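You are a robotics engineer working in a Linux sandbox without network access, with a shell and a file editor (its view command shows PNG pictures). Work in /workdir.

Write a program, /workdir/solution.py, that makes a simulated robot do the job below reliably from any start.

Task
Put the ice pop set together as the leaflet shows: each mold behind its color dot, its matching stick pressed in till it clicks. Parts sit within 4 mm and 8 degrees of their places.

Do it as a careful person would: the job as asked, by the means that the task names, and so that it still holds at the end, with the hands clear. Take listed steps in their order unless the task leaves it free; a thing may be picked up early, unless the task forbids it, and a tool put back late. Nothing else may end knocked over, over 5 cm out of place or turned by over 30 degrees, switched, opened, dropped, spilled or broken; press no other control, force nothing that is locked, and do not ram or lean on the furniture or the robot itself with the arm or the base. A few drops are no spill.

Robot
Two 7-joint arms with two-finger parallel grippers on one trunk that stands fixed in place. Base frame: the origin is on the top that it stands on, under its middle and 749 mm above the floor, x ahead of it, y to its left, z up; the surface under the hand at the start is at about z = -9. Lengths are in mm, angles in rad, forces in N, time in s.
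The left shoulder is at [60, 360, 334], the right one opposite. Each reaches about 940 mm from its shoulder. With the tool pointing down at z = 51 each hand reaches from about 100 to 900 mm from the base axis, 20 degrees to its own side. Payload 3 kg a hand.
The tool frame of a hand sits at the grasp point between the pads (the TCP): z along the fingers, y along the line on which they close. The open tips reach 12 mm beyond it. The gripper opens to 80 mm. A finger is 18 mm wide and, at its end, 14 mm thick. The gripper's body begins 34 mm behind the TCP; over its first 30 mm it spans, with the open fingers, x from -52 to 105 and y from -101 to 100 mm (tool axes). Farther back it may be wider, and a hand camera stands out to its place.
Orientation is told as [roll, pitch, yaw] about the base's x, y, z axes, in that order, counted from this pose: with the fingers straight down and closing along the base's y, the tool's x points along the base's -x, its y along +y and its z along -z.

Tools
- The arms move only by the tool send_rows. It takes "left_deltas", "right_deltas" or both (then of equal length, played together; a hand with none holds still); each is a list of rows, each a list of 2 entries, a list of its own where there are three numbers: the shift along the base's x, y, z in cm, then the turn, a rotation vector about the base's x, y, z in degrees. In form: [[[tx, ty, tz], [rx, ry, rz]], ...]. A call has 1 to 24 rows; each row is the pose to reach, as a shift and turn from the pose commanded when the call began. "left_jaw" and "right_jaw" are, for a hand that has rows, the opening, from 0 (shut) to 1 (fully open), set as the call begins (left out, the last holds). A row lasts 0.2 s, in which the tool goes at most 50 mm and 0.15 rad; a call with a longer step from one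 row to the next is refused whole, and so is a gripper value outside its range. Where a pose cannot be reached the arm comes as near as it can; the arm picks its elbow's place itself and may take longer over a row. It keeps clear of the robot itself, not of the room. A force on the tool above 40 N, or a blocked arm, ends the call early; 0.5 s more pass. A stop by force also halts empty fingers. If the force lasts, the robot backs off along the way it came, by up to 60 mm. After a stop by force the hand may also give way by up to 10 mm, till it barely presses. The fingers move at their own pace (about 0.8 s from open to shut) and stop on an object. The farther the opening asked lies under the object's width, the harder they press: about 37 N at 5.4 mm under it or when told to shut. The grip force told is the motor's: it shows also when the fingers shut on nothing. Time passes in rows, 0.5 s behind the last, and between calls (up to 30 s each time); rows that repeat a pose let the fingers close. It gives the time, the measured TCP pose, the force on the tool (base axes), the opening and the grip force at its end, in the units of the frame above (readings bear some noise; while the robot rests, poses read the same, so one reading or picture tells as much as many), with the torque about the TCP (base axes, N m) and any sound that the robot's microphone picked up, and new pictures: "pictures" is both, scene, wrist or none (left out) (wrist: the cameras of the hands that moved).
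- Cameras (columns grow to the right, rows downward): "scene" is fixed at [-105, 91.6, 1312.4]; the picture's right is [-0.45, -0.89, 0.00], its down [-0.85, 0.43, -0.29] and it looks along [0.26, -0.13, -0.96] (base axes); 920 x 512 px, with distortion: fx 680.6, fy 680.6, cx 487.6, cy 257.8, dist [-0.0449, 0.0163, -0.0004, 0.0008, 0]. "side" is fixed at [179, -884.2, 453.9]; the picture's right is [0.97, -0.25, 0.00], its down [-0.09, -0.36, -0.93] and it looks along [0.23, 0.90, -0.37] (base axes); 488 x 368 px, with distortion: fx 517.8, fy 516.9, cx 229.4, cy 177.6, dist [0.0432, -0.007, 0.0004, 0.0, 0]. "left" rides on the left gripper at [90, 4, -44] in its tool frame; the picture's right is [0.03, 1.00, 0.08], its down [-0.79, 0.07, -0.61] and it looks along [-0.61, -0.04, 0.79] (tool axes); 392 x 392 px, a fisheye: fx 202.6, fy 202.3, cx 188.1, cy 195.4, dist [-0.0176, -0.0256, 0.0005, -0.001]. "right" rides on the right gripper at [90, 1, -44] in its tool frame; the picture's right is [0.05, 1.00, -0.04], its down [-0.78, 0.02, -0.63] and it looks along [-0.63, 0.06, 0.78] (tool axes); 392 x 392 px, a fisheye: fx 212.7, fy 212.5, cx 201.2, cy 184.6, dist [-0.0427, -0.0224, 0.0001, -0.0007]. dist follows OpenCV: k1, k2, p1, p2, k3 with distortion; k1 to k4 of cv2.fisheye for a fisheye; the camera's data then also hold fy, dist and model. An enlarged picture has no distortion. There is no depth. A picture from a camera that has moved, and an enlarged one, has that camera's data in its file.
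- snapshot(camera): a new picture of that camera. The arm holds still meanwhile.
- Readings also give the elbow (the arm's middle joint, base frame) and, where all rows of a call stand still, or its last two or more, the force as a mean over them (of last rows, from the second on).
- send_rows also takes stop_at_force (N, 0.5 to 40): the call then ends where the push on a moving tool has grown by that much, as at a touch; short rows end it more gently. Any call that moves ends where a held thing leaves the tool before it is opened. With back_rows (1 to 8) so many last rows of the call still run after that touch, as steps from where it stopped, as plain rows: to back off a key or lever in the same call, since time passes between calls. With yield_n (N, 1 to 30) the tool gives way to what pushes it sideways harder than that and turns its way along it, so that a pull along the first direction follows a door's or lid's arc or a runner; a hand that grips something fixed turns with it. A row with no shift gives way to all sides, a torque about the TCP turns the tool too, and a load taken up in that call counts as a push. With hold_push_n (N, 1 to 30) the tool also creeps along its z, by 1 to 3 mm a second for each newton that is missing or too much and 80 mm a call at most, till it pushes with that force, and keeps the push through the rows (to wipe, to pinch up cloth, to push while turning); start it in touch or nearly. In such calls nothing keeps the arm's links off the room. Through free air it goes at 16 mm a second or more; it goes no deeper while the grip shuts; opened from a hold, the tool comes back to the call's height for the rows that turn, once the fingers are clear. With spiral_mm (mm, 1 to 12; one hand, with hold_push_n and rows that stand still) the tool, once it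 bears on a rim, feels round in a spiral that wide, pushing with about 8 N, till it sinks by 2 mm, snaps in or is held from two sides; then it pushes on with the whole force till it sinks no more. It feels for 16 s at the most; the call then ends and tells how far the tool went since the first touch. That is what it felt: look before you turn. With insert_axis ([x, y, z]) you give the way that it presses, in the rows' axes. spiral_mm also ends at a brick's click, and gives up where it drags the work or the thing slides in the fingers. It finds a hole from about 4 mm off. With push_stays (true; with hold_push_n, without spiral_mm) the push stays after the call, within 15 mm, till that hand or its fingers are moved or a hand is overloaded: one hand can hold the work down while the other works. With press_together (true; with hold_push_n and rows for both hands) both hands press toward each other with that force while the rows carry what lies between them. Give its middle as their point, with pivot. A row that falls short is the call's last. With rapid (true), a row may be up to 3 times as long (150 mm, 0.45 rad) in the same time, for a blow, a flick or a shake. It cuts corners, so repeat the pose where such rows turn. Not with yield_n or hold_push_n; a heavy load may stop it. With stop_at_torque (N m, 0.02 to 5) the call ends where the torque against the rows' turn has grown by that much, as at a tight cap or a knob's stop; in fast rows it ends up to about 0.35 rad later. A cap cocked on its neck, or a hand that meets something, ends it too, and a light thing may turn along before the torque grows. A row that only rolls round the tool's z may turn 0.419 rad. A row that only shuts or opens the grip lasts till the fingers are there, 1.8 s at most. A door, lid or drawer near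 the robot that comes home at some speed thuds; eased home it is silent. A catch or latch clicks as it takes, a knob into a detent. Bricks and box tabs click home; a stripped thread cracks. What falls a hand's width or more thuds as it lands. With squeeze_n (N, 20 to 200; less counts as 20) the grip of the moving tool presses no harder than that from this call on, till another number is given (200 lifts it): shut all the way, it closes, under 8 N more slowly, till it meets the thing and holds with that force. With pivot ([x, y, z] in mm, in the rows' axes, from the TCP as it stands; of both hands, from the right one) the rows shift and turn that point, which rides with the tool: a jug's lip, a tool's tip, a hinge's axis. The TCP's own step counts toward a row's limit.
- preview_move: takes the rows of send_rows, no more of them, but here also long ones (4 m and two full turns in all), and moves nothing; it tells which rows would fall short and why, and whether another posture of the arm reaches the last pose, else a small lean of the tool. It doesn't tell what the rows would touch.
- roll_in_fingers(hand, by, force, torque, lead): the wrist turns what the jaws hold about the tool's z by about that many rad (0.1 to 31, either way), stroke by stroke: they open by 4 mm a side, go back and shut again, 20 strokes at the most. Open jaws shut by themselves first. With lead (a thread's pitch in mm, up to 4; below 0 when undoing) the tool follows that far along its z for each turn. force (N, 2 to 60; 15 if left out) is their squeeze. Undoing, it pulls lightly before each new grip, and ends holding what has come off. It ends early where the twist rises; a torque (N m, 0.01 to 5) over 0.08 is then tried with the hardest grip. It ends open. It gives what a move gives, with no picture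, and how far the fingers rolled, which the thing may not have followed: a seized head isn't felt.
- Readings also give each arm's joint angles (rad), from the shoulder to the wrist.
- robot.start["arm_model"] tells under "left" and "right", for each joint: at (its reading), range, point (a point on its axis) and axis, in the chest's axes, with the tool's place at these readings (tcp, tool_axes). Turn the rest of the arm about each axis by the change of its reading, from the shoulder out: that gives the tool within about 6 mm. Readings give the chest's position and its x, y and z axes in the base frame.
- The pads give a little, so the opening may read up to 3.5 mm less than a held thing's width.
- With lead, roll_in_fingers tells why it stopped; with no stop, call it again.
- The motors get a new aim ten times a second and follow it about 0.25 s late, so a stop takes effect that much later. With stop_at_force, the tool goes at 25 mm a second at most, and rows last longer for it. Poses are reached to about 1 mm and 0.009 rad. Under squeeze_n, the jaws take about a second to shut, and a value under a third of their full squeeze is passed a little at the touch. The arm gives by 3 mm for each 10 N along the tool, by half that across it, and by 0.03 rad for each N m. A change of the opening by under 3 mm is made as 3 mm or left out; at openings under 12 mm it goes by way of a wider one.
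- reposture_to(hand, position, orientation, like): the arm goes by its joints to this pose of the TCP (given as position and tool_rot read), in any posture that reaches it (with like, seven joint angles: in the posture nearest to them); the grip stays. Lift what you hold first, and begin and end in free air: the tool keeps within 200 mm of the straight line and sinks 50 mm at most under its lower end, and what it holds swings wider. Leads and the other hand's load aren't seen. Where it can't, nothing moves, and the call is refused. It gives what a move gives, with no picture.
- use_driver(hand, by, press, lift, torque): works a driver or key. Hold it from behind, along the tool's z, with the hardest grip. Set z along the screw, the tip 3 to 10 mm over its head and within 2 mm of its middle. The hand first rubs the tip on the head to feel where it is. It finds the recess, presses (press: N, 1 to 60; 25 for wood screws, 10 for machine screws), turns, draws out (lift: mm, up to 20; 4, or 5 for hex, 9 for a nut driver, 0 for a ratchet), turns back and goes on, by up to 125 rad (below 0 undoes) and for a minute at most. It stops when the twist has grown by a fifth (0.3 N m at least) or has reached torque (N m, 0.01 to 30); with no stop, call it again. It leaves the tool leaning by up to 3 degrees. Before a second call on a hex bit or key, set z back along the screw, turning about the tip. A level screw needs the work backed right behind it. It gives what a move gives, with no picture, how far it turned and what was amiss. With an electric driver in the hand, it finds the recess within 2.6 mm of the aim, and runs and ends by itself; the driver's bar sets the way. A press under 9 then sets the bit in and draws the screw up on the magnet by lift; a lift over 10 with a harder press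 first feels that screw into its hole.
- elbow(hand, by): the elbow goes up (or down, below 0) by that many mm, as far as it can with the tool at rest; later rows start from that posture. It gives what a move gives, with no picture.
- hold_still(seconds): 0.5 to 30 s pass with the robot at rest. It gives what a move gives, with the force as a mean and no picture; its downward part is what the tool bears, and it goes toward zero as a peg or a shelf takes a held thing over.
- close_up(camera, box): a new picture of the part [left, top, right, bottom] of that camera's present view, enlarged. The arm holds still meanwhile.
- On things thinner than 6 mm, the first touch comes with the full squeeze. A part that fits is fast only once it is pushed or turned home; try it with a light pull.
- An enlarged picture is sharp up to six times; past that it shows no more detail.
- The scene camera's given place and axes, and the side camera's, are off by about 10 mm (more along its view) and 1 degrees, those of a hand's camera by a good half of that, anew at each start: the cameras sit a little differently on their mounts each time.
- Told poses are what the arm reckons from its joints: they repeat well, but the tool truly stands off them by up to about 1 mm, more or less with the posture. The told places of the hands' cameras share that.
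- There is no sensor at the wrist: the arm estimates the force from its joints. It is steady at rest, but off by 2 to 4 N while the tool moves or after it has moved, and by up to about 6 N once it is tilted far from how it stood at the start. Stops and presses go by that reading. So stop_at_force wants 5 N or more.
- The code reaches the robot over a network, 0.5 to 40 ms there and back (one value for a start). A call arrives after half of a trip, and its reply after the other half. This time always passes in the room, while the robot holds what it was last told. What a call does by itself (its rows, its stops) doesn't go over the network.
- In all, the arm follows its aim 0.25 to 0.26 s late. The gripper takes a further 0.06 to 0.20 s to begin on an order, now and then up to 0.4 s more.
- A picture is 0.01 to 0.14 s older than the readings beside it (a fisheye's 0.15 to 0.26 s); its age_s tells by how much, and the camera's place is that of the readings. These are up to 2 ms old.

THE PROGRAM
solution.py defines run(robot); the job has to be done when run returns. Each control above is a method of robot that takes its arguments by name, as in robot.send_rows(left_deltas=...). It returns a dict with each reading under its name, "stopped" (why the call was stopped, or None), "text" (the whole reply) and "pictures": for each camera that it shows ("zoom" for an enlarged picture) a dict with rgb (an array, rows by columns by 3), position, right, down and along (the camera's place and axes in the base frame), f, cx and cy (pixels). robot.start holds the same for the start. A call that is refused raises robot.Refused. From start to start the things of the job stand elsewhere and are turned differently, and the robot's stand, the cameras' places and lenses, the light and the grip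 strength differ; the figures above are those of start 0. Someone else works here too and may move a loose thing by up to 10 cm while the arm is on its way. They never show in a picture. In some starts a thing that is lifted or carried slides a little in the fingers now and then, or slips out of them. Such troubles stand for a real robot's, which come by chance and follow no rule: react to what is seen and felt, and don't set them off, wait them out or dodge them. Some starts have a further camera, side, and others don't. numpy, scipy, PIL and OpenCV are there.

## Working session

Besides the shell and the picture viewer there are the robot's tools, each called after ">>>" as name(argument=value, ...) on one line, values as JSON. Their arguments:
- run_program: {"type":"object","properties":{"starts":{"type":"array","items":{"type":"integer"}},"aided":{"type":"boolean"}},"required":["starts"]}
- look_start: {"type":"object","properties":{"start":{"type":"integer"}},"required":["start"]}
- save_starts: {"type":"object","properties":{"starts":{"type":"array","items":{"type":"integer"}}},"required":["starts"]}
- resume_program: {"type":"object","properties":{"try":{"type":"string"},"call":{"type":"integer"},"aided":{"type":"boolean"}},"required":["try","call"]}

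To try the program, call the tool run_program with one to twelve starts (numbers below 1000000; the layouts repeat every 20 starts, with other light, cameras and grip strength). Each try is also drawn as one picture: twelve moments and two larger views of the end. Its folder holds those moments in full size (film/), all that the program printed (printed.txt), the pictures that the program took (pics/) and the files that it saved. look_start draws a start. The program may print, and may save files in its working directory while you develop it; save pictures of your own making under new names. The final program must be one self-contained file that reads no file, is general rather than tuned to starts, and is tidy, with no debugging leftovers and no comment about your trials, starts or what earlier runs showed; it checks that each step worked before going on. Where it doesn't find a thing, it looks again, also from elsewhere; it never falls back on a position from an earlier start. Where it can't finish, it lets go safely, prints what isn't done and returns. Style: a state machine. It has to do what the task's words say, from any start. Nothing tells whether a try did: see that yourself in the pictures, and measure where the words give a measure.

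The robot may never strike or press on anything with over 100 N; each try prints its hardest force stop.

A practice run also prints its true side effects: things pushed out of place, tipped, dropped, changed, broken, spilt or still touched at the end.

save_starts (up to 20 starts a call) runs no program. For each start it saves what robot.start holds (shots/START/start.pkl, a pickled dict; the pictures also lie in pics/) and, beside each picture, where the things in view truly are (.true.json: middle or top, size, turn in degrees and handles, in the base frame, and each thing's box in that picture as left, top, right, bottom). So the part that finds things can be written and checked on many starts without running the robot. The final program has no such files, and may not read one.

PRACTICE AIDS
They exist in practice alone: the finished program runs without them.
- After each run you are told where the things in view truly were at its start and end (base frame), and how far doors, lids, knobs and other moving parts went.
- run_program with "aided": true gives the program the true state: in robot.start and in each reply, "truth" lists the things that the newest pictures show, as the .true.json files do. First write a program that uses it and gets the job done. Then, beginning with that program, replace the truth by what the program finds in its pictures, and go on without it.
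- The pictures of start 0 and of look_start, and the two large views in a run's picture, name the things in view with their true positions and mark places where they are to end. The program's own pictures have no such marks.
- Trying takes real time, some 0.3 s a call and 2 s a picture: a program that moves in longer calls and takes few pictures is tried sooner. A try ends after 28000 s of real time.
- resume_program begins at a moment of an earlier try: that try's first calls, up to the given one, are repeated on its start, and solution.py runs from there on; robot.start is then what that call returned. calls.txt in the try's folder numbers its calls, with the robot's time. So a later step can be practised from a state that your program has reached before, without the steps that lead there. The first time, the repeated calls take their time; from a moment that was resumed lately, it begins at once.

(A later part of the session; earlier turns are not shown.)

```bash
        return put(find_panel(view, LEAFLET_SHEET, shift(480, 0, level), 240, 40)[1], LEAFLET_BOXES)

    def first_sightings(self):
        """Yields what one view after another shows of the stand, the scene camera's first."""
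        centre = np.array([320.0, 0, STAND_HEIGHT])
        yield sight_stand(self.rig.look("scene", grid((90, 560), (-250, 250), [30])), centre, 300)
        for spot in centre + grid((-60, 60), (-100, 100), [0]):
            yield sight_stand(self.rig.look("scene", [spot], 200), spot, 220)
        for hand in HANDS:
            for view in self.views_of(hand, centre + 60 * SIDE[hand] * Y, 220):
                yield sight_stand(view, centre, 300)
            self.mover.park(hand)

    def holds(self, hand, grasp):
        return max(grasp.width - 7, 1.0) < self.rig.gap(hand) < grasp.width + 4

    def check_hold(self):
        if not self.holds(self.mover.hold.hand, self.mover.hold.grasp):
            raise Setback("it left the fingers")

    def held_pose(self):
        return self.rig.tool(self.mover.hold.hand) @ self.mover.hold.held

    def measure_hold(self, cameras):
        self.check_hold()
        middle = carry(self.held_pose(), self.part.shape.middle)
        if not self.eyes.measure_hold(self.mover.hold, [self.rig.look(name, [middle], 62) for name in cameras]):
            raise Setback("it doesn't sit in the fingers as it should")

    def seated_tool(self):
        return nearest_way_round(self.table.seat(self.part), self.held_pose()) @ inv(self.mover.hold.held)

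    def seats(self):
        return [self.table.seat(self.part) @ turn(Z, way) for way in (0, 180)]

    def look_at_stand(self, name, points, margin):
        view, hold = self.rig.look(name, points, margin), self.mover.hold
        if hold:
            view.blinds = joined([view.blinds, put(self.rig.tool(hold.hand), padded(hold.boxes, 1.5))])
        return view

    def take_aim(self):
        """Sees from two sides how the part sits in the hand and, for a stick, where exactly its mold is."""
        hand, mold = self.mover.hold.hand, self.table.twin(self.part)
        self.watchers = [hand, OTHER[hand]] if self.mover.watch(self.table.seat(self.part)) else [hand]
        self.rig.settle(self.watchers[-1])
        self.measure_hold(self.watchers)
        if self.part.kind == "mold":
            return True
        views = [self.look_at_stand(name, [mold.pose[:3, 3]], 60) for name in self.watchers]
        place, support = self.eyes.refit(mold, self.table.seat(mold), views, SLOTTED, 4)
        if support > 0.6:
            self.table.note(mold, place)
        return support > 0.3

    def let_go(self):
        """Opens the hand that holds the part and draws it clear."""
        self.table.note(self.part, self.held_pose())
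        hold, self.mover.hold = self.mover.hold, None
        self.rig.open(hold.hand, hold.grasp.width + 10)
        self.rig.slide(hold.hand, self.rig.aim(hold.hand) @ shift(z=-20), pace=10)
        self.rig.slide(hold.hand, shift(z=LIFT - 20) @ self.rig.aim(hold.hand), rest=2)

    def put_down_here(self):
        """Lowers the held part straight down till it touches something, and lets go of it."""
        hand = self.mover.hold.hand
        drop = corners(put(self.rig.tool(hand), self.mover.riding(hand)))[:, 2].min() - self.table.level
        self.rig.slide(hand, shift(z=-drop) @ self.rig.tool(hand), pace=4, stop_at_force=6)
        self.let_go()

    def reach_for(self):
        self.attempt = None
        _, hand, grasp, posture = self.mover.plan_pick(self.part, self.part.pose, self.table.seat(self.part))
        if hand is None:
            raise Setback("no hand can get at it")
        self.attempt = hand, grasp
        self.mover.park(OTHER[hand])
        self.rig.open(hand, grasp.opening)
        self.mover.travel(hand, self.part.pose @ grasp.tool @ shift(z=-LIFT), posture)
        return hand, grasp

    def verify(self, part, views):
        """Raises a Setback unless the part is seen in its seat."""
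        seat, place = self.table.seat(part), self.eyes.at_seat(part, views)
        part.placed = place is not None and within(place, seat, 3.5, 6)
        if place is None:
            part.pose = None
            raise Setback("it isn't in its place")
        self.table.note(part, seat if part.placed else place)
        if not part.placed:
            raise Setback("it doesn't sit right")

    # ------------------------------------------------------------ the states

    def calibrate(self):
        """Finds the stand, and from its dots how the cameras truly sit."""
        rig, mover = self.rig, self.mover
        rig.forget_calibration()
        for hand in HANDS:
            rig.slide(hand, shift(z=max(350 - rig.tool(hand)[2, 3], 0)) @ rig.tool(hand))
        self.park_both()
        leaflet = padded(self.find_leaflet(0), 25)
        mover.obstacles = lambda but: joined([leaflet, [box(1500, 1500, (-100, 115))]])
        first = next(filter(None, self.first_sightings()), None)
        if first is None:
            raise Setback("the stand is not to be seen")
        stand, scale = lay_over(DOTS, first.places)
        shots = [("scene", None, first)] if first.view.name == "scene" else []
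        for hand in HANDS:
            mover.park(OTHER[hand])
            sightings = (sight_stand(view, stand[:3, 3], 150, first.hues) for view in self.views_of(hand, stand[:3, 3], 110))
            own = [(hand, rig.twists(hand), seen) for seen in itertools.islice(filter(None, sightings), 4)]
            if len(own) < 3:
                raise Setback(f"the {hand} hand's camera saw too little of the stand")
            shots += own
        stand, scale, rig.mounts, rig.offsets, miss = calibrate(shots, stand, scale)
        if miss > 0.25:
            raise Setback("the views of the stand disagree")
        hues = {}
        for name in rig.whites:
            own = [seen for camera, _, seen in shots if camera == name] or [first]
            rig.whites[name] = np.median([seen.white for seen in own], axis=0)
            shifts = [(seen.hues - first.hues + 180) % 360 - 180 for seen in own if len(seen.slots) == len(SLOTS)]
            hues[name] = first.hues + np.median(shifts or [0.0], axis=0)
        self.table = Table(stand, scale, name_colors(first.hues))
        self.eyes = Eyes(rig, self.table, hues)
        mover.obstacles = self.table.obstacles
        self.table.leaflet = leaflet
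        return State.SURVEY

    def survey(self):
        """Looks over the whole table with the arms out of the way."""
        table, eyes = self.table, self.eyes
        self.park_both()
        table.leaflet = self.find_leaflet(table.level)
        if not eyes.find_stand(self.rig.look("scene", [table.stand[:3, 3]], 230)):
            hand = OTHER[self.mover.hold.hand] if self.mover.hold else HANDS[0]
            if not any(map(eyes.find_stand, self.views_of(hand, table.stand[:3, 3], 220))):
                raise Setback("the stand is not to be seen")
            self.mover.park(hand)
        centres = [np.array([340.0, y, 0]) for y in (260, -260)]
        views = [self.rig.look("scene", centre + grid((-270, 270), (-310, 310), [30])) for centre in centres]
        held = self.mover.hold and self.mover.hold.part
        for part in sorted(table.parts, key=lambda part: part.pose is None):
            if part.placed or part is held or part.pose is not None and table.in_its_mold(part, part.pose):
                continue
            for view, centre in zip(views, centres):
                place = eyes.search(part, [view], centre, 400)
                if place is not None and all(norm(carry(place, part.shape.middle) - spot) > 15 for spot in part.mirages):
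                    table.note(part, place)
                    break
        molds = [part.middle for part in table.parts if part.kind == "mold" and part.pose is not None and not part.placed]
        if molds:
            score, frame, scale = find_panel(views[0], TRAY_RIM, shift(*np.median(molds, 0)[:2], table.level), 130, 45, 0.2)
            if score > 0.5:
                table.note_tray(frame, scale)
        return State.ROUTE if held else State.CHOOSE

    def choose(self):
        """Takes up the next part in the leaflet's order, once it is known where all parts are."""
        waiting = [part for part in self.table.parts if not part.placed and part.setbacks < MOST_SETBACKS]
        self.part = next((part for part in waiting if part.pose is None), None)
        if self.part:
            return State.SEARCH
        ready = [part for part in waiting if part.kind == "mold" or self.table.twin(part).placed]
        self.part = min(ready, key=lambda part: (part.step, part.setbacks), default=None)
        return State.APPROACH if self.part else State.INSPECT

    def search(self):
        """Looks for a lost part with the hands' cameras, from several sides at each spot, the likeliest spots first."""
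        part, table = self.part, self.table
        kin = [other.last_seen for other in table.parts if other.kind == part.kind and other.last_seen is not None]
        hint = part.last_seen if part.last_seen is not None else np.median(kin or [table.stand[:3, 3]], axis=0)
        spots = grid((230, 450), (-400, -200, 0, 200, 400), [0])
        for spot in (hint, *spots[np.argsort(norm(spots - hint, axis=1))]):
            spot = np.r_[spot[:2], table.level + 50]
            views = self.look_round(spot, 170, 4)
            places = itertools.chain([self.eyes.at_seat(part, views)] if len(views) > 1 else [],
                                     (self.eyes.search(part, pair, spot, 260) for pair in itertools.combinations(views, 2)))
            for place in (place for place in places if place is not None):
                place, support = self.eyes.refit(part, place, views, LOOSE, 5)
                if support > 0.55:
                    table.note(part, place)
                    return State.CHOOSE
        part.setbacks += MOST_SETBACKS // 2
        raise Setback("it is nowhere to be seen")

    def approach(self):
        """Brings a hand over the part and takes a close look at it and its neighbours."""
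        part, table = self.part, self.table
        hand, _ = self.reach_for()
        self.attempt = None
        self.rig.settle(hand)
        view = self.rig.look(hand, [part.middle], 110)
        for other in table.parts:
            if other is not part and other.pose is not None and not other.placed and norm(other.middle - part.middle) < 130:
                place, support = self.eyes.refit(other, other.pose, [view])
                if support > 0.65:
                    table.note(other, place)
        place, support = self.eyes.refit(part, part.pose, [view])
        if support < 0.75:
            found = self.eyes.search(part, [view], part.middle, 200)
            if found is not None and self.eyes.refit(part, found, [view])[1] > max(support, 0.55):
                place = found
            elif support < 0.55:
                part.mirages.append(part.middle)
                part.pose = None
                raise Setback("it isn't where it was")
        moved = not within(place, part.pose, 15, 20)
        table.note(part, place)
        if moved:
            raise Setback("it lies otherwise than it was seen")
        return State.PICK

    def pick(self):
        part, rig = self.part, self.rig
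        hand, grasp = self.reach_for()
        if not rig.slide(hand, part.pose @ grasp.tool @ shift(z=-50), rest=2):
            raise Setback("the hand didn't get down to it")
        place, support = self.eyes.refit(part, part.pose, [rig.look(hand, [part.middle], 65)], reach=5)
        if support < 0.5 or not within(place, part.pose, 5, 6):
            raise Setback("it isn't where it was a moment ago")
        self.table.note(part, place)
        tool = place @ grasp.tool
        rig.slide(hand, tool @ shift(z=-38))
        rig.slide(hand, tool, pace=8, stop_at_force=TOUCH)
        if not within(tool, rig.tool(hand), 3.5, 4):
            raise Setback("the fingers met something on their way")
        rig.shut(hand, SQUEEZE[part.kind])
        if not self.holds(hand, grasp):
            rig.open(hand, grasp.opening)
            raise Setback("the fingers didn't get hold of it")
        self.mover.hold = Hold(hand, part, grasp, inv(grasp.tool))
        part.pose, part.mirages, part.failed = None, [], []
        if self.table.in_its_mold(part, place):
            return State.REALIGN
        rig.slide(hand, shift(z=25) @ tool, pace=10)
        rig.slide(hand, shift(z=LIFT) @ tool, pace=20)
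        return State.ROUTE

    def route(self):
        """Decides how the held part gets on: to its seat, into the other hand, or down on the table."""
        mover, hold, part = self.mover, self.mover.hold, self.part
        self.check_hold()
        wanted = part.setbacks < MOST_SETBACKS and (part.kind == "mold" or self.table.twin(part).placed)
        if wanted and hold.grasp.top and mover.plan_set_down(self.seats(), HOVER):
            return State.CARRY
        giving, gap = inv(hold.held), self.rig.gap(hold.hand)
        takers = [grasp for grasp in takeovers(part, giving, gap, top=True)
                  if wanted and mover.setting_in(OTHER[hold.hand], part, grasp, self.table.seat(part)) < DETOUR]
        if not takers and (lying_rest(part, giving) @ giving)[2, 2] > STEEP:
            takers = takeovers(part, giving, gap, top=False)
        self.meeting = takers and mover.plan_handover(takers)
        return State.HAND_OVER if self.meeting else State.LAY_DOWN

    def hand_over(self):
        rig, mover, hold = self.rig, self.mover, self.mover.hold
        place, grasp, giver_posture, taker_posture = self.meeting
        giver, taker = hold.hand, OTHER[hold.hand]
        mover.park(taker)
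        mover.travel(giver, place @ inv(hold.held), giver_posture)
        self.check_hold()
        rig.open(taker, grasp.opening)
        mover.travel(taker, place @ grasp.tool @ shift(z=-70), taker_posture)
        rig.settle(taker)
        self.measure_hold(HANDS)
        tool = self.held_pose() @ grasp.tool
        if not within(tool, place @ grasp.tool, 25, 20):
            raise Setback("it has shifted in the fingers")
        rig.slide(taker, tool @ shift(z=-40))
        if not rig.slide(taker, tool, pace=8, stop_at_force=TOUCH):
            raise Setback("the other hand didn't get to it")
        rig.shut(taker, SQUEEZE[self.part.kind])
        if not self.holds(taker, grasp):
            rig.open(taker, grasp.opening)
            raise Setback("the other hand didn't get hold of it")
        mover.hold = Hold(taker, self.part, grasp, inv(grasp.tool))
        rig.open(giver, hold.grasp.width + 16)
        rig.slide(giver, rig.aim(giver) @ shift(z=-80), pace=20, rest=2)
        self.measure_hold(HANDS)
        return State.ROUTE

    def lay_down(self):
        mover, hold, part = self.mover, self.mover.hold, self.part
        options = mover.plan_set_down(mover.free_places(self.table.level), LIFT)
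        if not options:
            raise Setback("there is no place to lay it down")
        good = (option for option in options if mover.plan_pick(part, option[0], self.table.seat(part))[0] < DETOUR)
        place, posture = next(good, options[0])
        tool = place @ inv(hold.held)
        mover.park(OTHER[hold.hand])
        mover.travel(hold.hand, shift(z=LIFT) @ tool, posture)
        self.rig.slide(hold.hand, shift(z=45) @ tool, pace=20)
        self.rig.slide(hold.hand, shift(z=-2) @ tool, pace=4, stop_at_force=6)
        self.check_hold()
        self.let_go()
        part.setbacks += 1
        return State.CHOOSE

    def carry(self):
        """Takes the part over its seat and sees where the stand is now."""
        hold, stand = self.mover.hold, self.table.stand
        seat, posture = self.mover.plan_set_down(self.seats(), HOVER)[0]
        self.mover.park(OTHER[hold.hand])
        self.mover.travel(hold.hand, shift(z=HOVER) @ seat @ inv(hold.held), posture)
        self.rig.settle(hold.hand)
        self.check_hold()
        if not self.eyes.refit_stand(self.look_at_stand(hold.hand, [stand[:3, 3]], 125)):
            raise Setback("the stand isn't where it was")
        return State.SET_IN if within(stand, self.table.stand, 5, 4) else State.ROUTE

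    def set_in(self):
        """Lowers a mold into its slot, or a stick's blade into its mold."""
        rig, hand = self.rig, self.mover.hold.hand
        if not self.take_aim():
            mold = self.table.twin(self.part)
            mold.placed, mold.pose = False, None
            raise Setback("its mold isn't in the stand")
        entry, depth = (55, -1) if self.part.kind == "mold" else (70, 42)
        rig.slide(hand, shift(z=HOVER - 20) @ self.seated_tool(), pace=10)
        goal = shift(z=depth) @ self.seated_tool()
        if rig.slide(hand, shift(z=entry) @ self.seated_tool(), pace=10, stop_at_force=TOUCH):
            rig.slide(hand, goal, pace=5, stop_at_force=TOUCH)
        self.check_hold()
        if not within(goal, rig.tool(hand), 6, 5):
            raise Setback("it met something on its way in")
        if self.part.kind == "stick":
            return State.PRESS
        self.let_go()
        return State.CHECK

    def press(self):
        """Presses the stick, a little farther each time, till it has clicked and bears on the rim."""
        rig, hand, part = self.rig, self.mover.hold.hand, self.part
        home, clicks = self.seated_tool(), rig.clicks
        rig.slide(hand, shift(z=4) @ home, pace=4, stop_at_force=TOUCH)
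        for height in np.arange((rig.tool(hand) - home)[2, 3] - 2, -30, -2):
            enough = FIRM_PUSH / 2 if rig.clicks > clicks else FIRM_PUSH
            if not rig.slide(hand, shift(z=height) @ home, rest=1) or rig.force(hand)[2] > enough:
                break
        part.clicked |= rig.clicks > clicks
        rig.slide(hand, shift(z=0.5) @ rig.tool(hand), pace=5)
        if part.clicked:
            self.let_go()
            return State.CHECK
        part.setbacks += 1
        if part.setbacks >= MOST_SETBACKS:
            raise Setback("it doesn't click")
        return State.REALIGN

    def realign(self):
        """Eases a stick just off its mold's rim, so little that a mold which comes along stays in its slot."""
        rig, hand = self.rig, self.mover.hold.hand
        self.check_hold()
        rig.slide(hand, shift(z=12) @ rig.tool(hand), pace=5)
        self.take_aim()
        rig.slide(hand, shift(z=14) @ self.seated_tool(), pace=3, stop_at_force=TOUCH)
        return State.PRESS

    def check(self):
        """Looks whether the part sits as it should."""
        seat = self.table.seat(self.part)[:3, 3]
        self.eyes.refit_stand(self.rig.look(self.watchers[0], [self.table.stand[:3, 3]], 125))
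        self.verify(self.part, [self.rig.look(name, [seat], 65) for name in self.watchers])
        return State.CHOOSE

    def inspect(self):
        """Looks the finished set over once more."""
        views = self.look_round(self.table.stand[:3, 3] + SEAT_HEIGHT * Z, 125, 4)
        if not any([self.eyes.refit_stand(view) for view in views]):
            raise Setback("the stand isn't where it was")
        for part in self.table.parts:
            if part.placed and (part.kind == "stick" or not self.table.twin(part).placed):
                self.part = part
                self.verify(part, views)
        self.part = None
        return State.FINISH

    def recover(self):
        """Draws both hands clear, and has the table looked at anew."""
        rig, hold = self.rig, self.mover.hold
        for hand in HANDS:
            rig.settle(hand)
        if hold and not self.holds(hold.hand, hold.grasp):
            hold.part.last_seen = carry(self.held_pose(), hold.part.shape.middle)
            self.mover.hold = None
        elif hold and self.table.in_its_mold(hold.part, self.held_pose()):
            self.put_down_here()
        hold = self.mover.hold
        for hand in sorted(HANDS, key=lambda hand: bool(hold and hold.hand == hand)):
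            if apart(*map(rig.tool, HANDS))[0] < 90:
                rig.slide(hand, rig.tool(hand) @ shift(z=-70), pace=15)
            rise = (self.table.level if self.table else 0) + (210 if hold else 160) - rig.tool(hand)[2, 3]
            if rise > 0:
                rig.slide(hand, shift(z=rise) @ rig.tool(hand), pace=15)
        return State.SURVEY if self.table else State.CALIBRATE

    def finish(self):
        if self.mover.hold:
            self.put_down_here()
        self.park_both()
        return State.DONE


def run(robot):
    Job(robot).run()
EOF
python3 - <<'EOF'
from sub import *
f='/workdir/dev/w_log.py'
sub(f,"""    log('PRINT',*a); builtins.print(round(_G['job'].rig.reading['t']),*a)
""","""    log('PRINT',*a); _G['p']=_G.get('p',0)+1
    if a[0].startswith(('Not done','All molds')): builtins.print(_G['p']-1,'setbacks;',*a)
    elif _G['p']>=CAP: _G['job'].setbacks=99
CAP=10
""")
sub(f,"'right joints'))","'right joints','stops so far'))")
sub(f,"def _mh(s,r,hold,cams):","def _mh(s,r,hold,views):")
sub(f,"_cal=calibrate","_wrap(Mover,'watch',lambda s,r,seat:log('  watch',r,(s.rig.camera(OTHER[s.hold.hand])-seat)[:3,3]@s.rig.tool(s.hold.hand)[:3,:3]))\n_cal=calibrate")
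EOF
./build.sh dev/w_log.py; cat fake.py
```

```text
from data import *
import json
COL=['yellow','orange','red','purple','blue','green']
def truth(n):
    N={}
    for f in glob.glob(f'/workdir/shots/{n}/pics/*.true.json'):
        for t in json.load(open(f))['things']: N[t['name']]=t
    return N
class FR:
    class Refused(Exception): pass
    def __init__(s,n): s.start=pickle.load(open(f'/workdir/shots/{n}/start.pkl','rb'))
class FakeRig(Rig):
    n=0
    def told_tool(s,h): return s.arms[h].tools(s.posture(h)[None])[0]
    def swing(s,h,g,q): s.reading[h+'_joint angles']=q; s.n+=1
    def slide(s,h,g,**k):
        q,ok=s.arms[h].solve(g[None],s.posture(h)[None]); s.reading[h+'_joint angles']=q[0]
        if not ok[0]: print('SLIDE FAIL')
    def open(s,h,g): s.reading[h+'_finger_gap']=g
def world(n):
    T=truth(n); st=T['ice pop stand']; sc=st['size'][0]/216
    tb=Table(flat_pose(*st['centre'][:2],st['foot_top_z'][1],st['yaw']),sc,COL)
    l=T['leaflet']; tb.leaflet=put(flat_pose(*l['centre'][:2],tb.level,l['yaw']+90)@shift(-96),LEAFLET_BOXES)
    if 'mold tray' in T: t=T['mold tray']; tb.note_tray(flat_pose(*t['centre'][:2],tb.level,t['yaw']+90),t['size'][0]/270)
    for p in tb.parts:
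        t=T[f'{p.color} ice pop {p.kind}']; tb.note(p,flat_pose(*t['centre'],t['yaw'])@turn(X,t['tilt'])@shift(*-p.shape.middle))
    rig=FakeRig(FR(n)); return tb,rig,Mover(rig,tb.obstacles)
def do(tb,rig,mv,p):
    o=''; s=tb.seat(p); seats=[s,s@turn(Z,180)]
    for rep in range(3):
        c,h,g,q=mv.plan_pick(p,p.pose,s)
        if h is None: raise Setback('no grasp')
        tool=p.pose@g.tool; mv.park(OTHER[h]); rig.open(h,g.opening)
        mv.travel(h,tool@shift(z=-LIFT),q); [rig.slide(h,tool@shift(z=-d)) for d in (55,0)]; rig.open(h,g.width)
        room=clearance(put(tool,hand_boxes(g.opening))[None],mv.fixtures([p]))[0]
        o+=h[0].upper()
        if c>(5.5 if g.top else 9): o+='(c%.1f t%.0f z%.0f r%.0f w%.0f)'%(c,np.degrees(np.arccos(-tool[2,2])),g.tool[2,3]/tb.scale,room,g.width)
        mv.hold=Hold(h,p,g,inv(g.tool)); p.pose=None; [rig.slide(h,shift(z=d)@tool) for d in (55,LIFT)]
        for _ in range(3):
            if g.top and (r:=mv.plan_set_down(seats,HOVER)):
                pl,q=r[0]; mv.travel(h,shift(z=HOVER)@pl@g.tool,q)
                room=clearance(put(pl@g.tool,hand_boxes(g.width+8))[None],mv.fixtures([p,tb.twin(p)]))[0]
                if room<6: o+=' in%.0f'%room
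                mv.hold=None; p.pose=pl; return o
            G=takeovers(p,g.tool,g.width,True); r=None
            if G and mv.setting_in(OTHER[h],p,G[0],s)<DETOUR: r=mv.plan_handover(G)
            if r is None and (lying_rest(p,g.tool)@g.tool)[2,2]>STEEP: r=mv.plan_handover(takeovers(p,g.tool,g.width,False)); o+=' SIDE'
            if r is None:
                r=mv.plan_set_down(mv.free_places(tb.level),LIFT)
                if not r: raise Setback(o+' no place')
                for pl,q in r:
                    if mv.plan_pick(p,pl,s)[0]<DETOUR: break
                mv.travel(h,shift(z=LIFT)@pl@g.tool,q); mv.hold=None; tb.note(p,pl); o+=' RELAY%s '%pl[:2,3].round(); break
            H,g2,qg,qt=r; k=OTHER[h]; mv.travel(h,H@g.tool,qg); rig.open(k,g2.opening); mv.travel(k,H@g2.tool@shift(z=-70),qt); rig.slide(k,H@g2.tool); rig.open(k,g2.width)
            rig.open(h,g.opening); rig.slide(h,H@g.tool@shift(z=-80)); mv.hold=Hold(k,p,g2,inv(g2.tool)); mv.park(h); h,g=k,g2
    return o+' FAILED'
if __name__=='__main__':
  for n in eval(sys.argv[1]):
    tb,rig,mv=world(n); t0=time.time(); out=[]
    for h in HANDS: mv.park(h)
    for p in tb.parts:
        try: out.append(p.color[0]+':'+do(tb,rig,mv,p))
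        except Setback as e: out.append(f'{p} !! {e}'); mv.hold=None; p.pose=tb.seat(p)
    print(n,' | '.join(o for o in out if len(o)>2),'swings',rig.n,round(time.time()-t0),'s',flush=True)
```

```bash
cd /workdir; ls; ls dev dev/src; wc -l dev/src/*.py; cat dev/build.sh
```

```text
__pycache__
dev
pics
runs
shots
solution.py
start0
dev:
ba0.py
ba1.py
ba2.py
build.sh
core.py
core_old.py
data.py
fake.py
lib0.py
lib1.py
mont.py
ov0.jpg
ov1.jpg
overview.py
p_coll.py
shape.py
showlog.py
src
src_011
sub.py
t1.py
t10.py
t11.py
t2.py
t3.py
t4.py
t5.py
t6.py
t7.py
t8.py
t9.py
t_survey.py
v.jpg
v1.jpg
vw.py
w_log.py

dev/src:
a_geometry.py
b_shapes.py
c_arm.py
d_view.py
e_stand.py
f_parts.py
g_table.py
h_rig.py
i_plan.py
j_eyes.py
k_job.py
  149 dev/src/a_geometry.py
   56 dev/src/b_shapes.py
  110 dev/src/c_arm.py
   68 dev/src/d_view.py
  112 dev/src/e_stand.py
  204 dev/src/f_parts.py
  152 dev/src/g_table.py
  110 dev/src/h_rig.py
  273 dev/src/i_plan.py
   86 dev/src/j_eyes.py
  497 dev/src/k_job.py
 1817 total
#!/bin/bash
# usage: build.sh [extra dev files appended]
cd /workdir; cat dev/src/[a-z]_*.py > dev/core.py; cat dev/core.py "$@" > solution.py; python3 -m py_compile solution.py
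```

```bash
cd /workdir/dev/src; cat a_geometry.py b_shapes.py c_arm.py
```

```text
"""Puts the ice pop set together, as a state machine.

The order is the leaflet's: molds of the back row, molds of the front row, then
their sticks row by row.  A lying part is picked up by one hand and taken over
from its top end by the other, which sets it in from above.

Lengths are in mm.  A pose is a 4 x 4 matrix, in the base frame unless named otherwise.
"""
import functools
import heapq
import itertools
from dataclasses import dataclass, field
from enum import Enum, auto

import cv2
import numpy as np
from numpy.linalg import inv, norm
from scipy import ndimage
from scipy.optimize import least_squares, linear_sum_assignment
from scipy.spatial.transform import Rotation

# ---------------------------------------------------------------- geometry

X, Y, Z = np.eye(3)


def unit(v):
    return v / np.maximum(norm(v, axis=-1, keepdims=True), 1e-9)


def pose(axes, origin=(0, 0, 0)):
    out = np.zeros(np.shape(axes)[:-2] + (4, 4))
    out[..., :3, :3], out[..., :3, 3], out[..., 3, 3] = axes, origin, 1
    return out


def shift(x=0.0, y=0.0, z=0.0):
    return pose(np.eye(3), (x, y, z))


def turn(axis, degrees):
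    return pose(Rotation.from_rotvec(axis * np.radians(degrees)).as_matrix())


def nudge(step):
    """The pose made of a shift and a rotation vector."""
    return pose(Rotation.from_rotvec(step[3:]).as_matrix(), step[:3])


def flat_pose(x, y, z, degrees):
    return shift(x, y, z) @ turn(Z, degrees)


def facing(z, x, origin=(0, 0, 0)):
    """The pose with this z axis whose x axis is nearest to x."""
    z = unit(z)
    x = unit(x - z * (x @ z))
    return pose(np.column_stack([x, np.cross(z, x), z]), origin)


def carry(frame, points):
    return np.asarray(points, float) @ frame[:3, :3].T + frame[:3, 3]


def spin(frame):
    return Rotation.from_matrix(frame[..., :3, :3]).as_rotvec()


def apart(a, b):
    """Distance and angle (degrees) between two poses."""
    return norm(a[:3, 3] - b[:3, 3]), np.degrees(norm(spin(inv(a) @ b)))


def within(a, b, distance, degrees):
    return bool(np.all(np.less_equal(apart(a, b), (distance, degrees))))


def grid(*values):
    return np.stack(np.meshgrid(*values, indexing="ij"), -1).reshape(-1, len(values)).astype(float)


def box(x, y, z, pad=0.0):
    """A box from its ranges: a pose whose last row holds the half sizes and a rounded padding."""
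    ranges = np.array([r if np.ndim(r) else (-r, r) for r in (x, y, z)], float)
    out = shift(*ranges.mean(1))
    out[3] = *(abs(ranges[:, 1] - ranges[:, 0]) / 2), pad
    return out


def capsule(start, end, radius):
    along = np.subtract(end, start)
    out = facing(along, np.eye(3)[np.argmin(abs(along))], np.add(start, end) / 2)
    out[3] = 0, 0, norm(along) / 2, radius
    return out


def put(frame, boxes):
    """Boxes carried by a pose."""
    bare = np.array(boxes, float)
    bare[..., 3, :] = 0, 0, 0, 1
    out = frame @ bare
    out[..., 3, :] = np.asarray(boxes)[..., 3, :]
    return out


def joined(groups):
    return np.concatenate([np.zeros((0, 4, 4)), *groups])


def padded(boxes, pad):
    return boxes + np.diag([0, 0, 0, pad])


def corners(boxes):
    signs = grid((-1, 1), (-1, 1), (-1, 1))
    return np.concatenate([carry(b, signs * b[3, :3]) for b in boxes])


def clearance(groups, obstacles, enough=30.0):
    """For each group of boxes, the least gap to the obstacles, by separating axes."""
    boxes = groups.reshape(-1, 4, 4)
    offset = np.einsum("abi,bij->abj", boxes[:, None, :3, 3] - obstacles[:, :3, 3], obstacles[:, :3, :3])
    rough = norm(np.maximum(abs(offset) - obstacles[:, 3, :3], 0), axis=2) - obstacles[:, 3, 3]
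    i, j = np.nonzero(rough < (norm(boxes[:, 3, :3], axis=1) + boxes[:, 3, 3] + enough)[:, None])
    a, b = boxes[i], obstacles[j]
    link = (b[:, :3, 3] - a[:, :3, 3])[:, None]
    edges_a, edges_b = a[:, :3, :3].swapaxes(1, 2), b[:, :3, :3].swapaxes(1, 2)
    edges = np.concatenate([edges_a, edges_b], 1)
    crossed = np.cross(edges_a[:, :, None], edges_b[:, None]).reshape(-1, 9, 3)
    sideways = link - edges * (edges * link).sum(2, keepdims=True)
    axes = unit(np.concatenate([edges, crossed, sideways, link], 1) + 1e-6)
    gaps = abs((axes * link).sum(2))
    for one in (a, b):
        gaps -= (abs(axes @ one[:, :3, :3]) * one[:, None, 3, :3]).sum(2) + one[:, None, 3, 3]
    out = np.full(len(boxes), float(enough))
    np.minimum.at(out, i, gaps.max(1))
    return out.reshape(groups.shape[:-2]).min(-1)


def hidden(eye, points, boxes):
    """Which points lie in or behind one of the boxes, as seen from the eye."""
    start = np.einsum("bi,bij->bj", eye - boxes[:, :3, 3], boxes[:, :3, :3])
    ray = np.einsum("ni,bij->nbj", points - eye, boxes[:, :3, :3]) + 1e-9
    half = boxes[:, 3, :3] + boxes[:, 3, 3:] + 1
    one, other = (-half - start) / ray, (half - start) / ray
    enter, leave = np.minimum(one, other).max(2), np.maximum(one, other).min(2)
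    return ((enter < leave) & (enter < 1) & (enter > 0)).any(1)


# ---------------------------------------------------------------- the things, at their nominal size

HUES = {"red": 3, "orange": 25, "yellow": 50, "green": 120, "blue": 221, "purple": 274}
STAND_HEIGHT, DOT_RADIUS, SEAT_HEIGHT = 49.5, 5.8, 42.0
# The stand's frame lies in the middle of its top plate, with y toward the back row.
SLOTS = np.array([(x, y, 0.0) for y in (32, -32) for x in (68, 0, -68)])
DOTS = SLOTS - 21 * Y
STAND_RIM = np.array([(-108, -64.4, 0), (-108, 64.4, 0), (108, 64.4, 0), (108, -64.4, 0)])
PLATE_SPOTS = np.concatenate([grid((-90, -68, -34, 0, 34, 68, 90), (-8, 55), [0]), grid((-34, 34), (-32, 32), [0])])
# The frames of leaflet, tray and board lie on the table.  The leaflet leans back along its x.
LEAFLET_SHEET = np.array([(0, -210, 0), (0, 210, 0), (152, 210, 265), (152, -210, 265)], float)
LEAFLET_BOXES = np.array([put(turn(Y, 30), box((0, 10), 210, (0, 305), 3)), box((110, 195), 210, (0, 190), 3)])
TRAY_RIM = np.array([(-130, -135, 14), (-130, 135, 14), (130, 135, 14), (130, -135, 14)], float)
BOARD_HEIGHT = 66.0


def loft(*rings):
    """The corner points of a convex piece from rounded rectangles: (z, half x, half y, radius)."""
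    angles = np.radians(grid((0, 90, 180, 270), (0.1, 30, 60, 89.9)).sum(1))
    ways = np.column_stack([np.cos(angles), np.sin(angles), 0 * angles])
    return np.concatenate([np.sign(ways) * (x - r, y - r, 0) + r * ways + z * Z for z, x, y, r in rings])


class Shape:
    """A union of convex pieces.  A rest is a turn in which it can lie, and its height over the table there."""

    def __init__(self, pieces, scale, rests=()):
        self.pieces = [piece * scale for piece in pieces]
        self.boxes = np.array([box(*zip(piece.min(0), piece.max(0))) for piece in self.pieces])
        points = np.concatenate(self.pieces)
        self.middle = (points.min(0) + points.max(0)) / 2
        self.bottom = points[:, 2].min()
        self.rests = [shift(z=height - carry(rest, points)[:, 2].min()) @ rest for rest, height in rests]


def stand_shape(scale):
    return Shape([loft((0, 108, 64.4, 10), (-4, 108, 64.4, 10)), loft((-44, 108, 64.4, 10), (-49.5, 108, 64.4, 10)),
                  loft((-4, 106, 55, 1), (-44, 106, 55, 1))], scale)


# The frames of mold and stick coincide when the stick is home: z up, origin in the mold's mouth.
def mold_shape(scale):
    rim = loft((-0.3, 26.3, 14.9, 4.2), (-3.2, 26.3, 14.9, 4.2))
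    body = loft((-3, 22.5, 12.0, 4), (-82, 20.1, 9.3, 4.2), (-84.4, 18.3, 7.5, 2.6))
    return Shape([rim, body], scale, [(turn(X, 86), 3), (turn(Y, 85.5), 3), (np.eye(4), 3), (turn(X, 180), 3)])


def stick_shape(scale):
    guard = loft((0.3, 27.7, 16.4, 5.8), (4.0, 27.7, 16.4, 5.8))
    handle = loft((4, 10.9, 6.1, 3), (38.6, 10.9, 6.1, 3), (40.8, 10, 5.2, 2.1), (41.7, 7.9, 3.1, 0.1))
    plug = loft((0.5, 21.4, 10.4, 3), (-3.1, 21.4, 10.4, 3), (-6.3, 19.1, 8.1, 1.5))
    blade = loft((-6, 6.2, 1.35, 1.3), (-57, 6.2, 1.35, 1.3))
    lying = [(turn(axis, degrees), 0) for axis, degrees in ((X, 75), (X, 106), (Y, 69), (Y, 115))]
    return Shape([guard, handle, plug, blade], scale, [(np.eye(4), 15 * scale), *lying])


# ---------------------------------------------------------------- the arms

HANDS = ("left", "right")
OTHER = {"left": "right", "right": "left"}
SIDE = {"left": 1, "right": -1}
DOWN = pose(np.diag([-1.0, 1.0, -1.0]))
FULL_GAP = 80.0
PALM = np.array([box(21, 102, (-70, -35)), box(30, 102, (-108, -70)), box((-52, -25), 22, (-98, -54))])
HAND_CAMERA = np.array([capsule((96, -6, -53), (96, 6, -53), 19), capsule((30, 0, -100), (92, 0, -57), 9)])
FLANGE = np.array([capsule((0, 0, -135), (0, 0, -245), 48), box(35, (0, 85), (-148, -112), 6)])
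MAST = np.array([capsule((0, 0, 0), (-180, 0, 1000), 24), box((-140, 80), 30, (0, 60), 3), box(55, 55, (0, 50))])


def finger_boxes(gap):
    slices = ((9, 0, 14, (-9, 11)), (10, 6, 20, (-19, -9)), (11, 10, 27, (-35, -19)))
    return np.array([box(width, side * (gap / 2 + np.array([inner, outer])), z)
                     for side in (-1, 1) for width, inner, outer, z in slices])


def hand_boxes(gap):
    return joined([finger_boxes(gap), PALM, HAND_CAMERA, FLANGE])


class Arm:
    """Kinematics and bulk of one arm.  Postures are arrays of n by 7 joint angles."""

    def __init__(self, model, chest, side):
        self.rest = np.array(model["at"])
        self.low, self.high = np.array(model["range"]).T
        self.points = carry(chest, model["point"])
        self.axes = unit(np.array(model["axis"])) @ chest[:3, :3].T
        tool_x, _, tool_z = np.array(model["tool_axes"])
        self.rest_tool = chest @ facing(tool_z, tool_x, model["tcp"])
        _, shoulder, bend, elbow, wrist, _, flange = self.points
        forearm = self.axes[4] * np.sign(self.axes[4] @ (wrist - elbow))
        inward = -side * self.axes[5]
        upper = shoulder + 0.75 * (bend - shoulder)
        links = [(0, shoulder - 65 * self.axes[1], shoulder + 65 * self.axes[1], 58),
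                 (1, shoulder, upper, 60), (2, upper, elbow, 58),
                 (2, elbow - 58 * self.axes[3], elbow + 58 * self.axes[3], 57),
                 (3, elbow, wrist - 290 * forearm, 58), (3, wrist - 290 * forearm, wrist - 200 * forearm, 58),
                 (4, wrist - 180 * forearm + 55 * inward, wrist + 80 * inward, 48),
                 (4, wrist, wrist + 60 * inward, 54), (5, wrist, flange - 107 * self.rest_tool[:3, 2], 52)]
        self.link_joints = [link[0] for link in links]
        self.links = np.array([capsule(*link[1:]) for link in links])
        foot = shoulder * (1, 1, 0)
        self.column = np.array([capsule(foot, shoulder, 60), capsule(foot, foot + 120 * Z, 92),
                                capsule(shoulder - Z, shoulder, 92), put(shift(*foot), box((-140, 70), 85, (-15, 2)))])

    def frames(self, postures):
        out, frame = [], np.eye(4)
        for point, axis, angles in zip(self.points, self.axes, (postures - self.rest).T):
            axes = Rotation.from_rotvec(np.outer(angles, axis)).as_matrix()
            frame = frame @ pose(axes, point - axes @ point)
            out.append(frame)
        return np.stack(out, 1)

    def tools(self, postures):
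        return self.frames(postures)[:, -1] @ self.rest_tool

    def bulk(self, postures, riding):
        """Boxes of the links and of all that rides on the tool."""
        frames = self.frames(postures)
        return np.concatenate([put(frames[:, self.link_joints], self.links),
                               put(frames[:, -1:] @ self.rest_tool, riding)], 1)

    def twists(self, postures):
        """How each joint moves the tool: shift of the base's origin and turn, 6 by 7."""
        frames = self.frames(postures)
        axes = np.einsum("njab,jb->nja", frames[..., :3, :3], self.axes)
        points = np.einsum("njab,jb->nja", frames[..., :3, :3], self.points) + frames[..., :3, 3]
        return np.concatenate([np.cross(points, axes), axes], 2).swapaxes(1, 2), frames[:, -1] @ self.rest_tool

    def crowding(self, postures):
        return np.maximum(0, postures - self.high + 0.3) - np.maximum(0, self.low + 0.3 - postures)

    def strain(self, postures):
        leaning_back, stretched = ramp(postures[:, 1], -1.0, -1.5), ramp(postures[:, 3], 1.0, 0.6)
        return 0.5 * postures[:, 2] ** 2 + 15 * (self.crowding(postures) ** 2).sum(1) + 2 * (leaning_back + stretched)

    def solve(self, goals, seeds, relax=0):
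        """Postures for tool poses, and which of them reach.  For `relax` rounds the strain is eased too."""
        postures, lever = np.array(seeds, float), 300.0
        for left in range(relax + 12, -1, -1):
            jacobian, tools = self.twists(postures)
            miss = np.hstack([(goals - tools)[:, :3, 3] / lever, spin(goals @ inv(tools))])
            if left == 0:
                return postures, norm(miss, axis=1) < 0.004
            jacobian[:, :3] += np.cross(jacobian[:, 3:], tools[:, :3, 3:], axis=1)
            jacobian[:, :3] /= lever
            freedom = np.clip(np.minimum(postures - self.low, self.high - postures) / 0.2, 0, 1) ** 3
            weighted = (jacobian * freedom[:, None]).swapaxes(1, 2)
            inverse = weighted @ inv(jacobian @ weighted + 3e-4 * np.eye(6))
            ease = np.zeros_like(postures)
            if left > 12:
                ease = -self.crowding(postures)
                ease[:, 2] += 0.15 * (0.6 * np.array(seeds)[:, 2] - postures[:, 2])
            rest = miss - np.einsum("nij,nj->ni", jacobian, ease)
            step = ease + np.einsum("nij,nj->ni", inverse, rest)
            step /= np.maximum(1, abs(step).max(1, keepdims=True) / 0.4)
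            postures = np.clip(postures + step, self.low + 0.05, self.high - 0.05)

    def seeds(self, goal):
        """Elbow-up postures to begin the search for a tool pose from."""
        reach = goal[:3, 3] - self.points[0]
        heading = np.sign(self.axes[0, 2]) * np.arctan2(reach[1], reach[0])
        return np.array([(heading - swing, -0.4, swing, 2.5, swing, 0.9, roll)
                         for swing in (0, -0.8, 0.8) for roll in (-2.8, -0.8, 1.2)])
```

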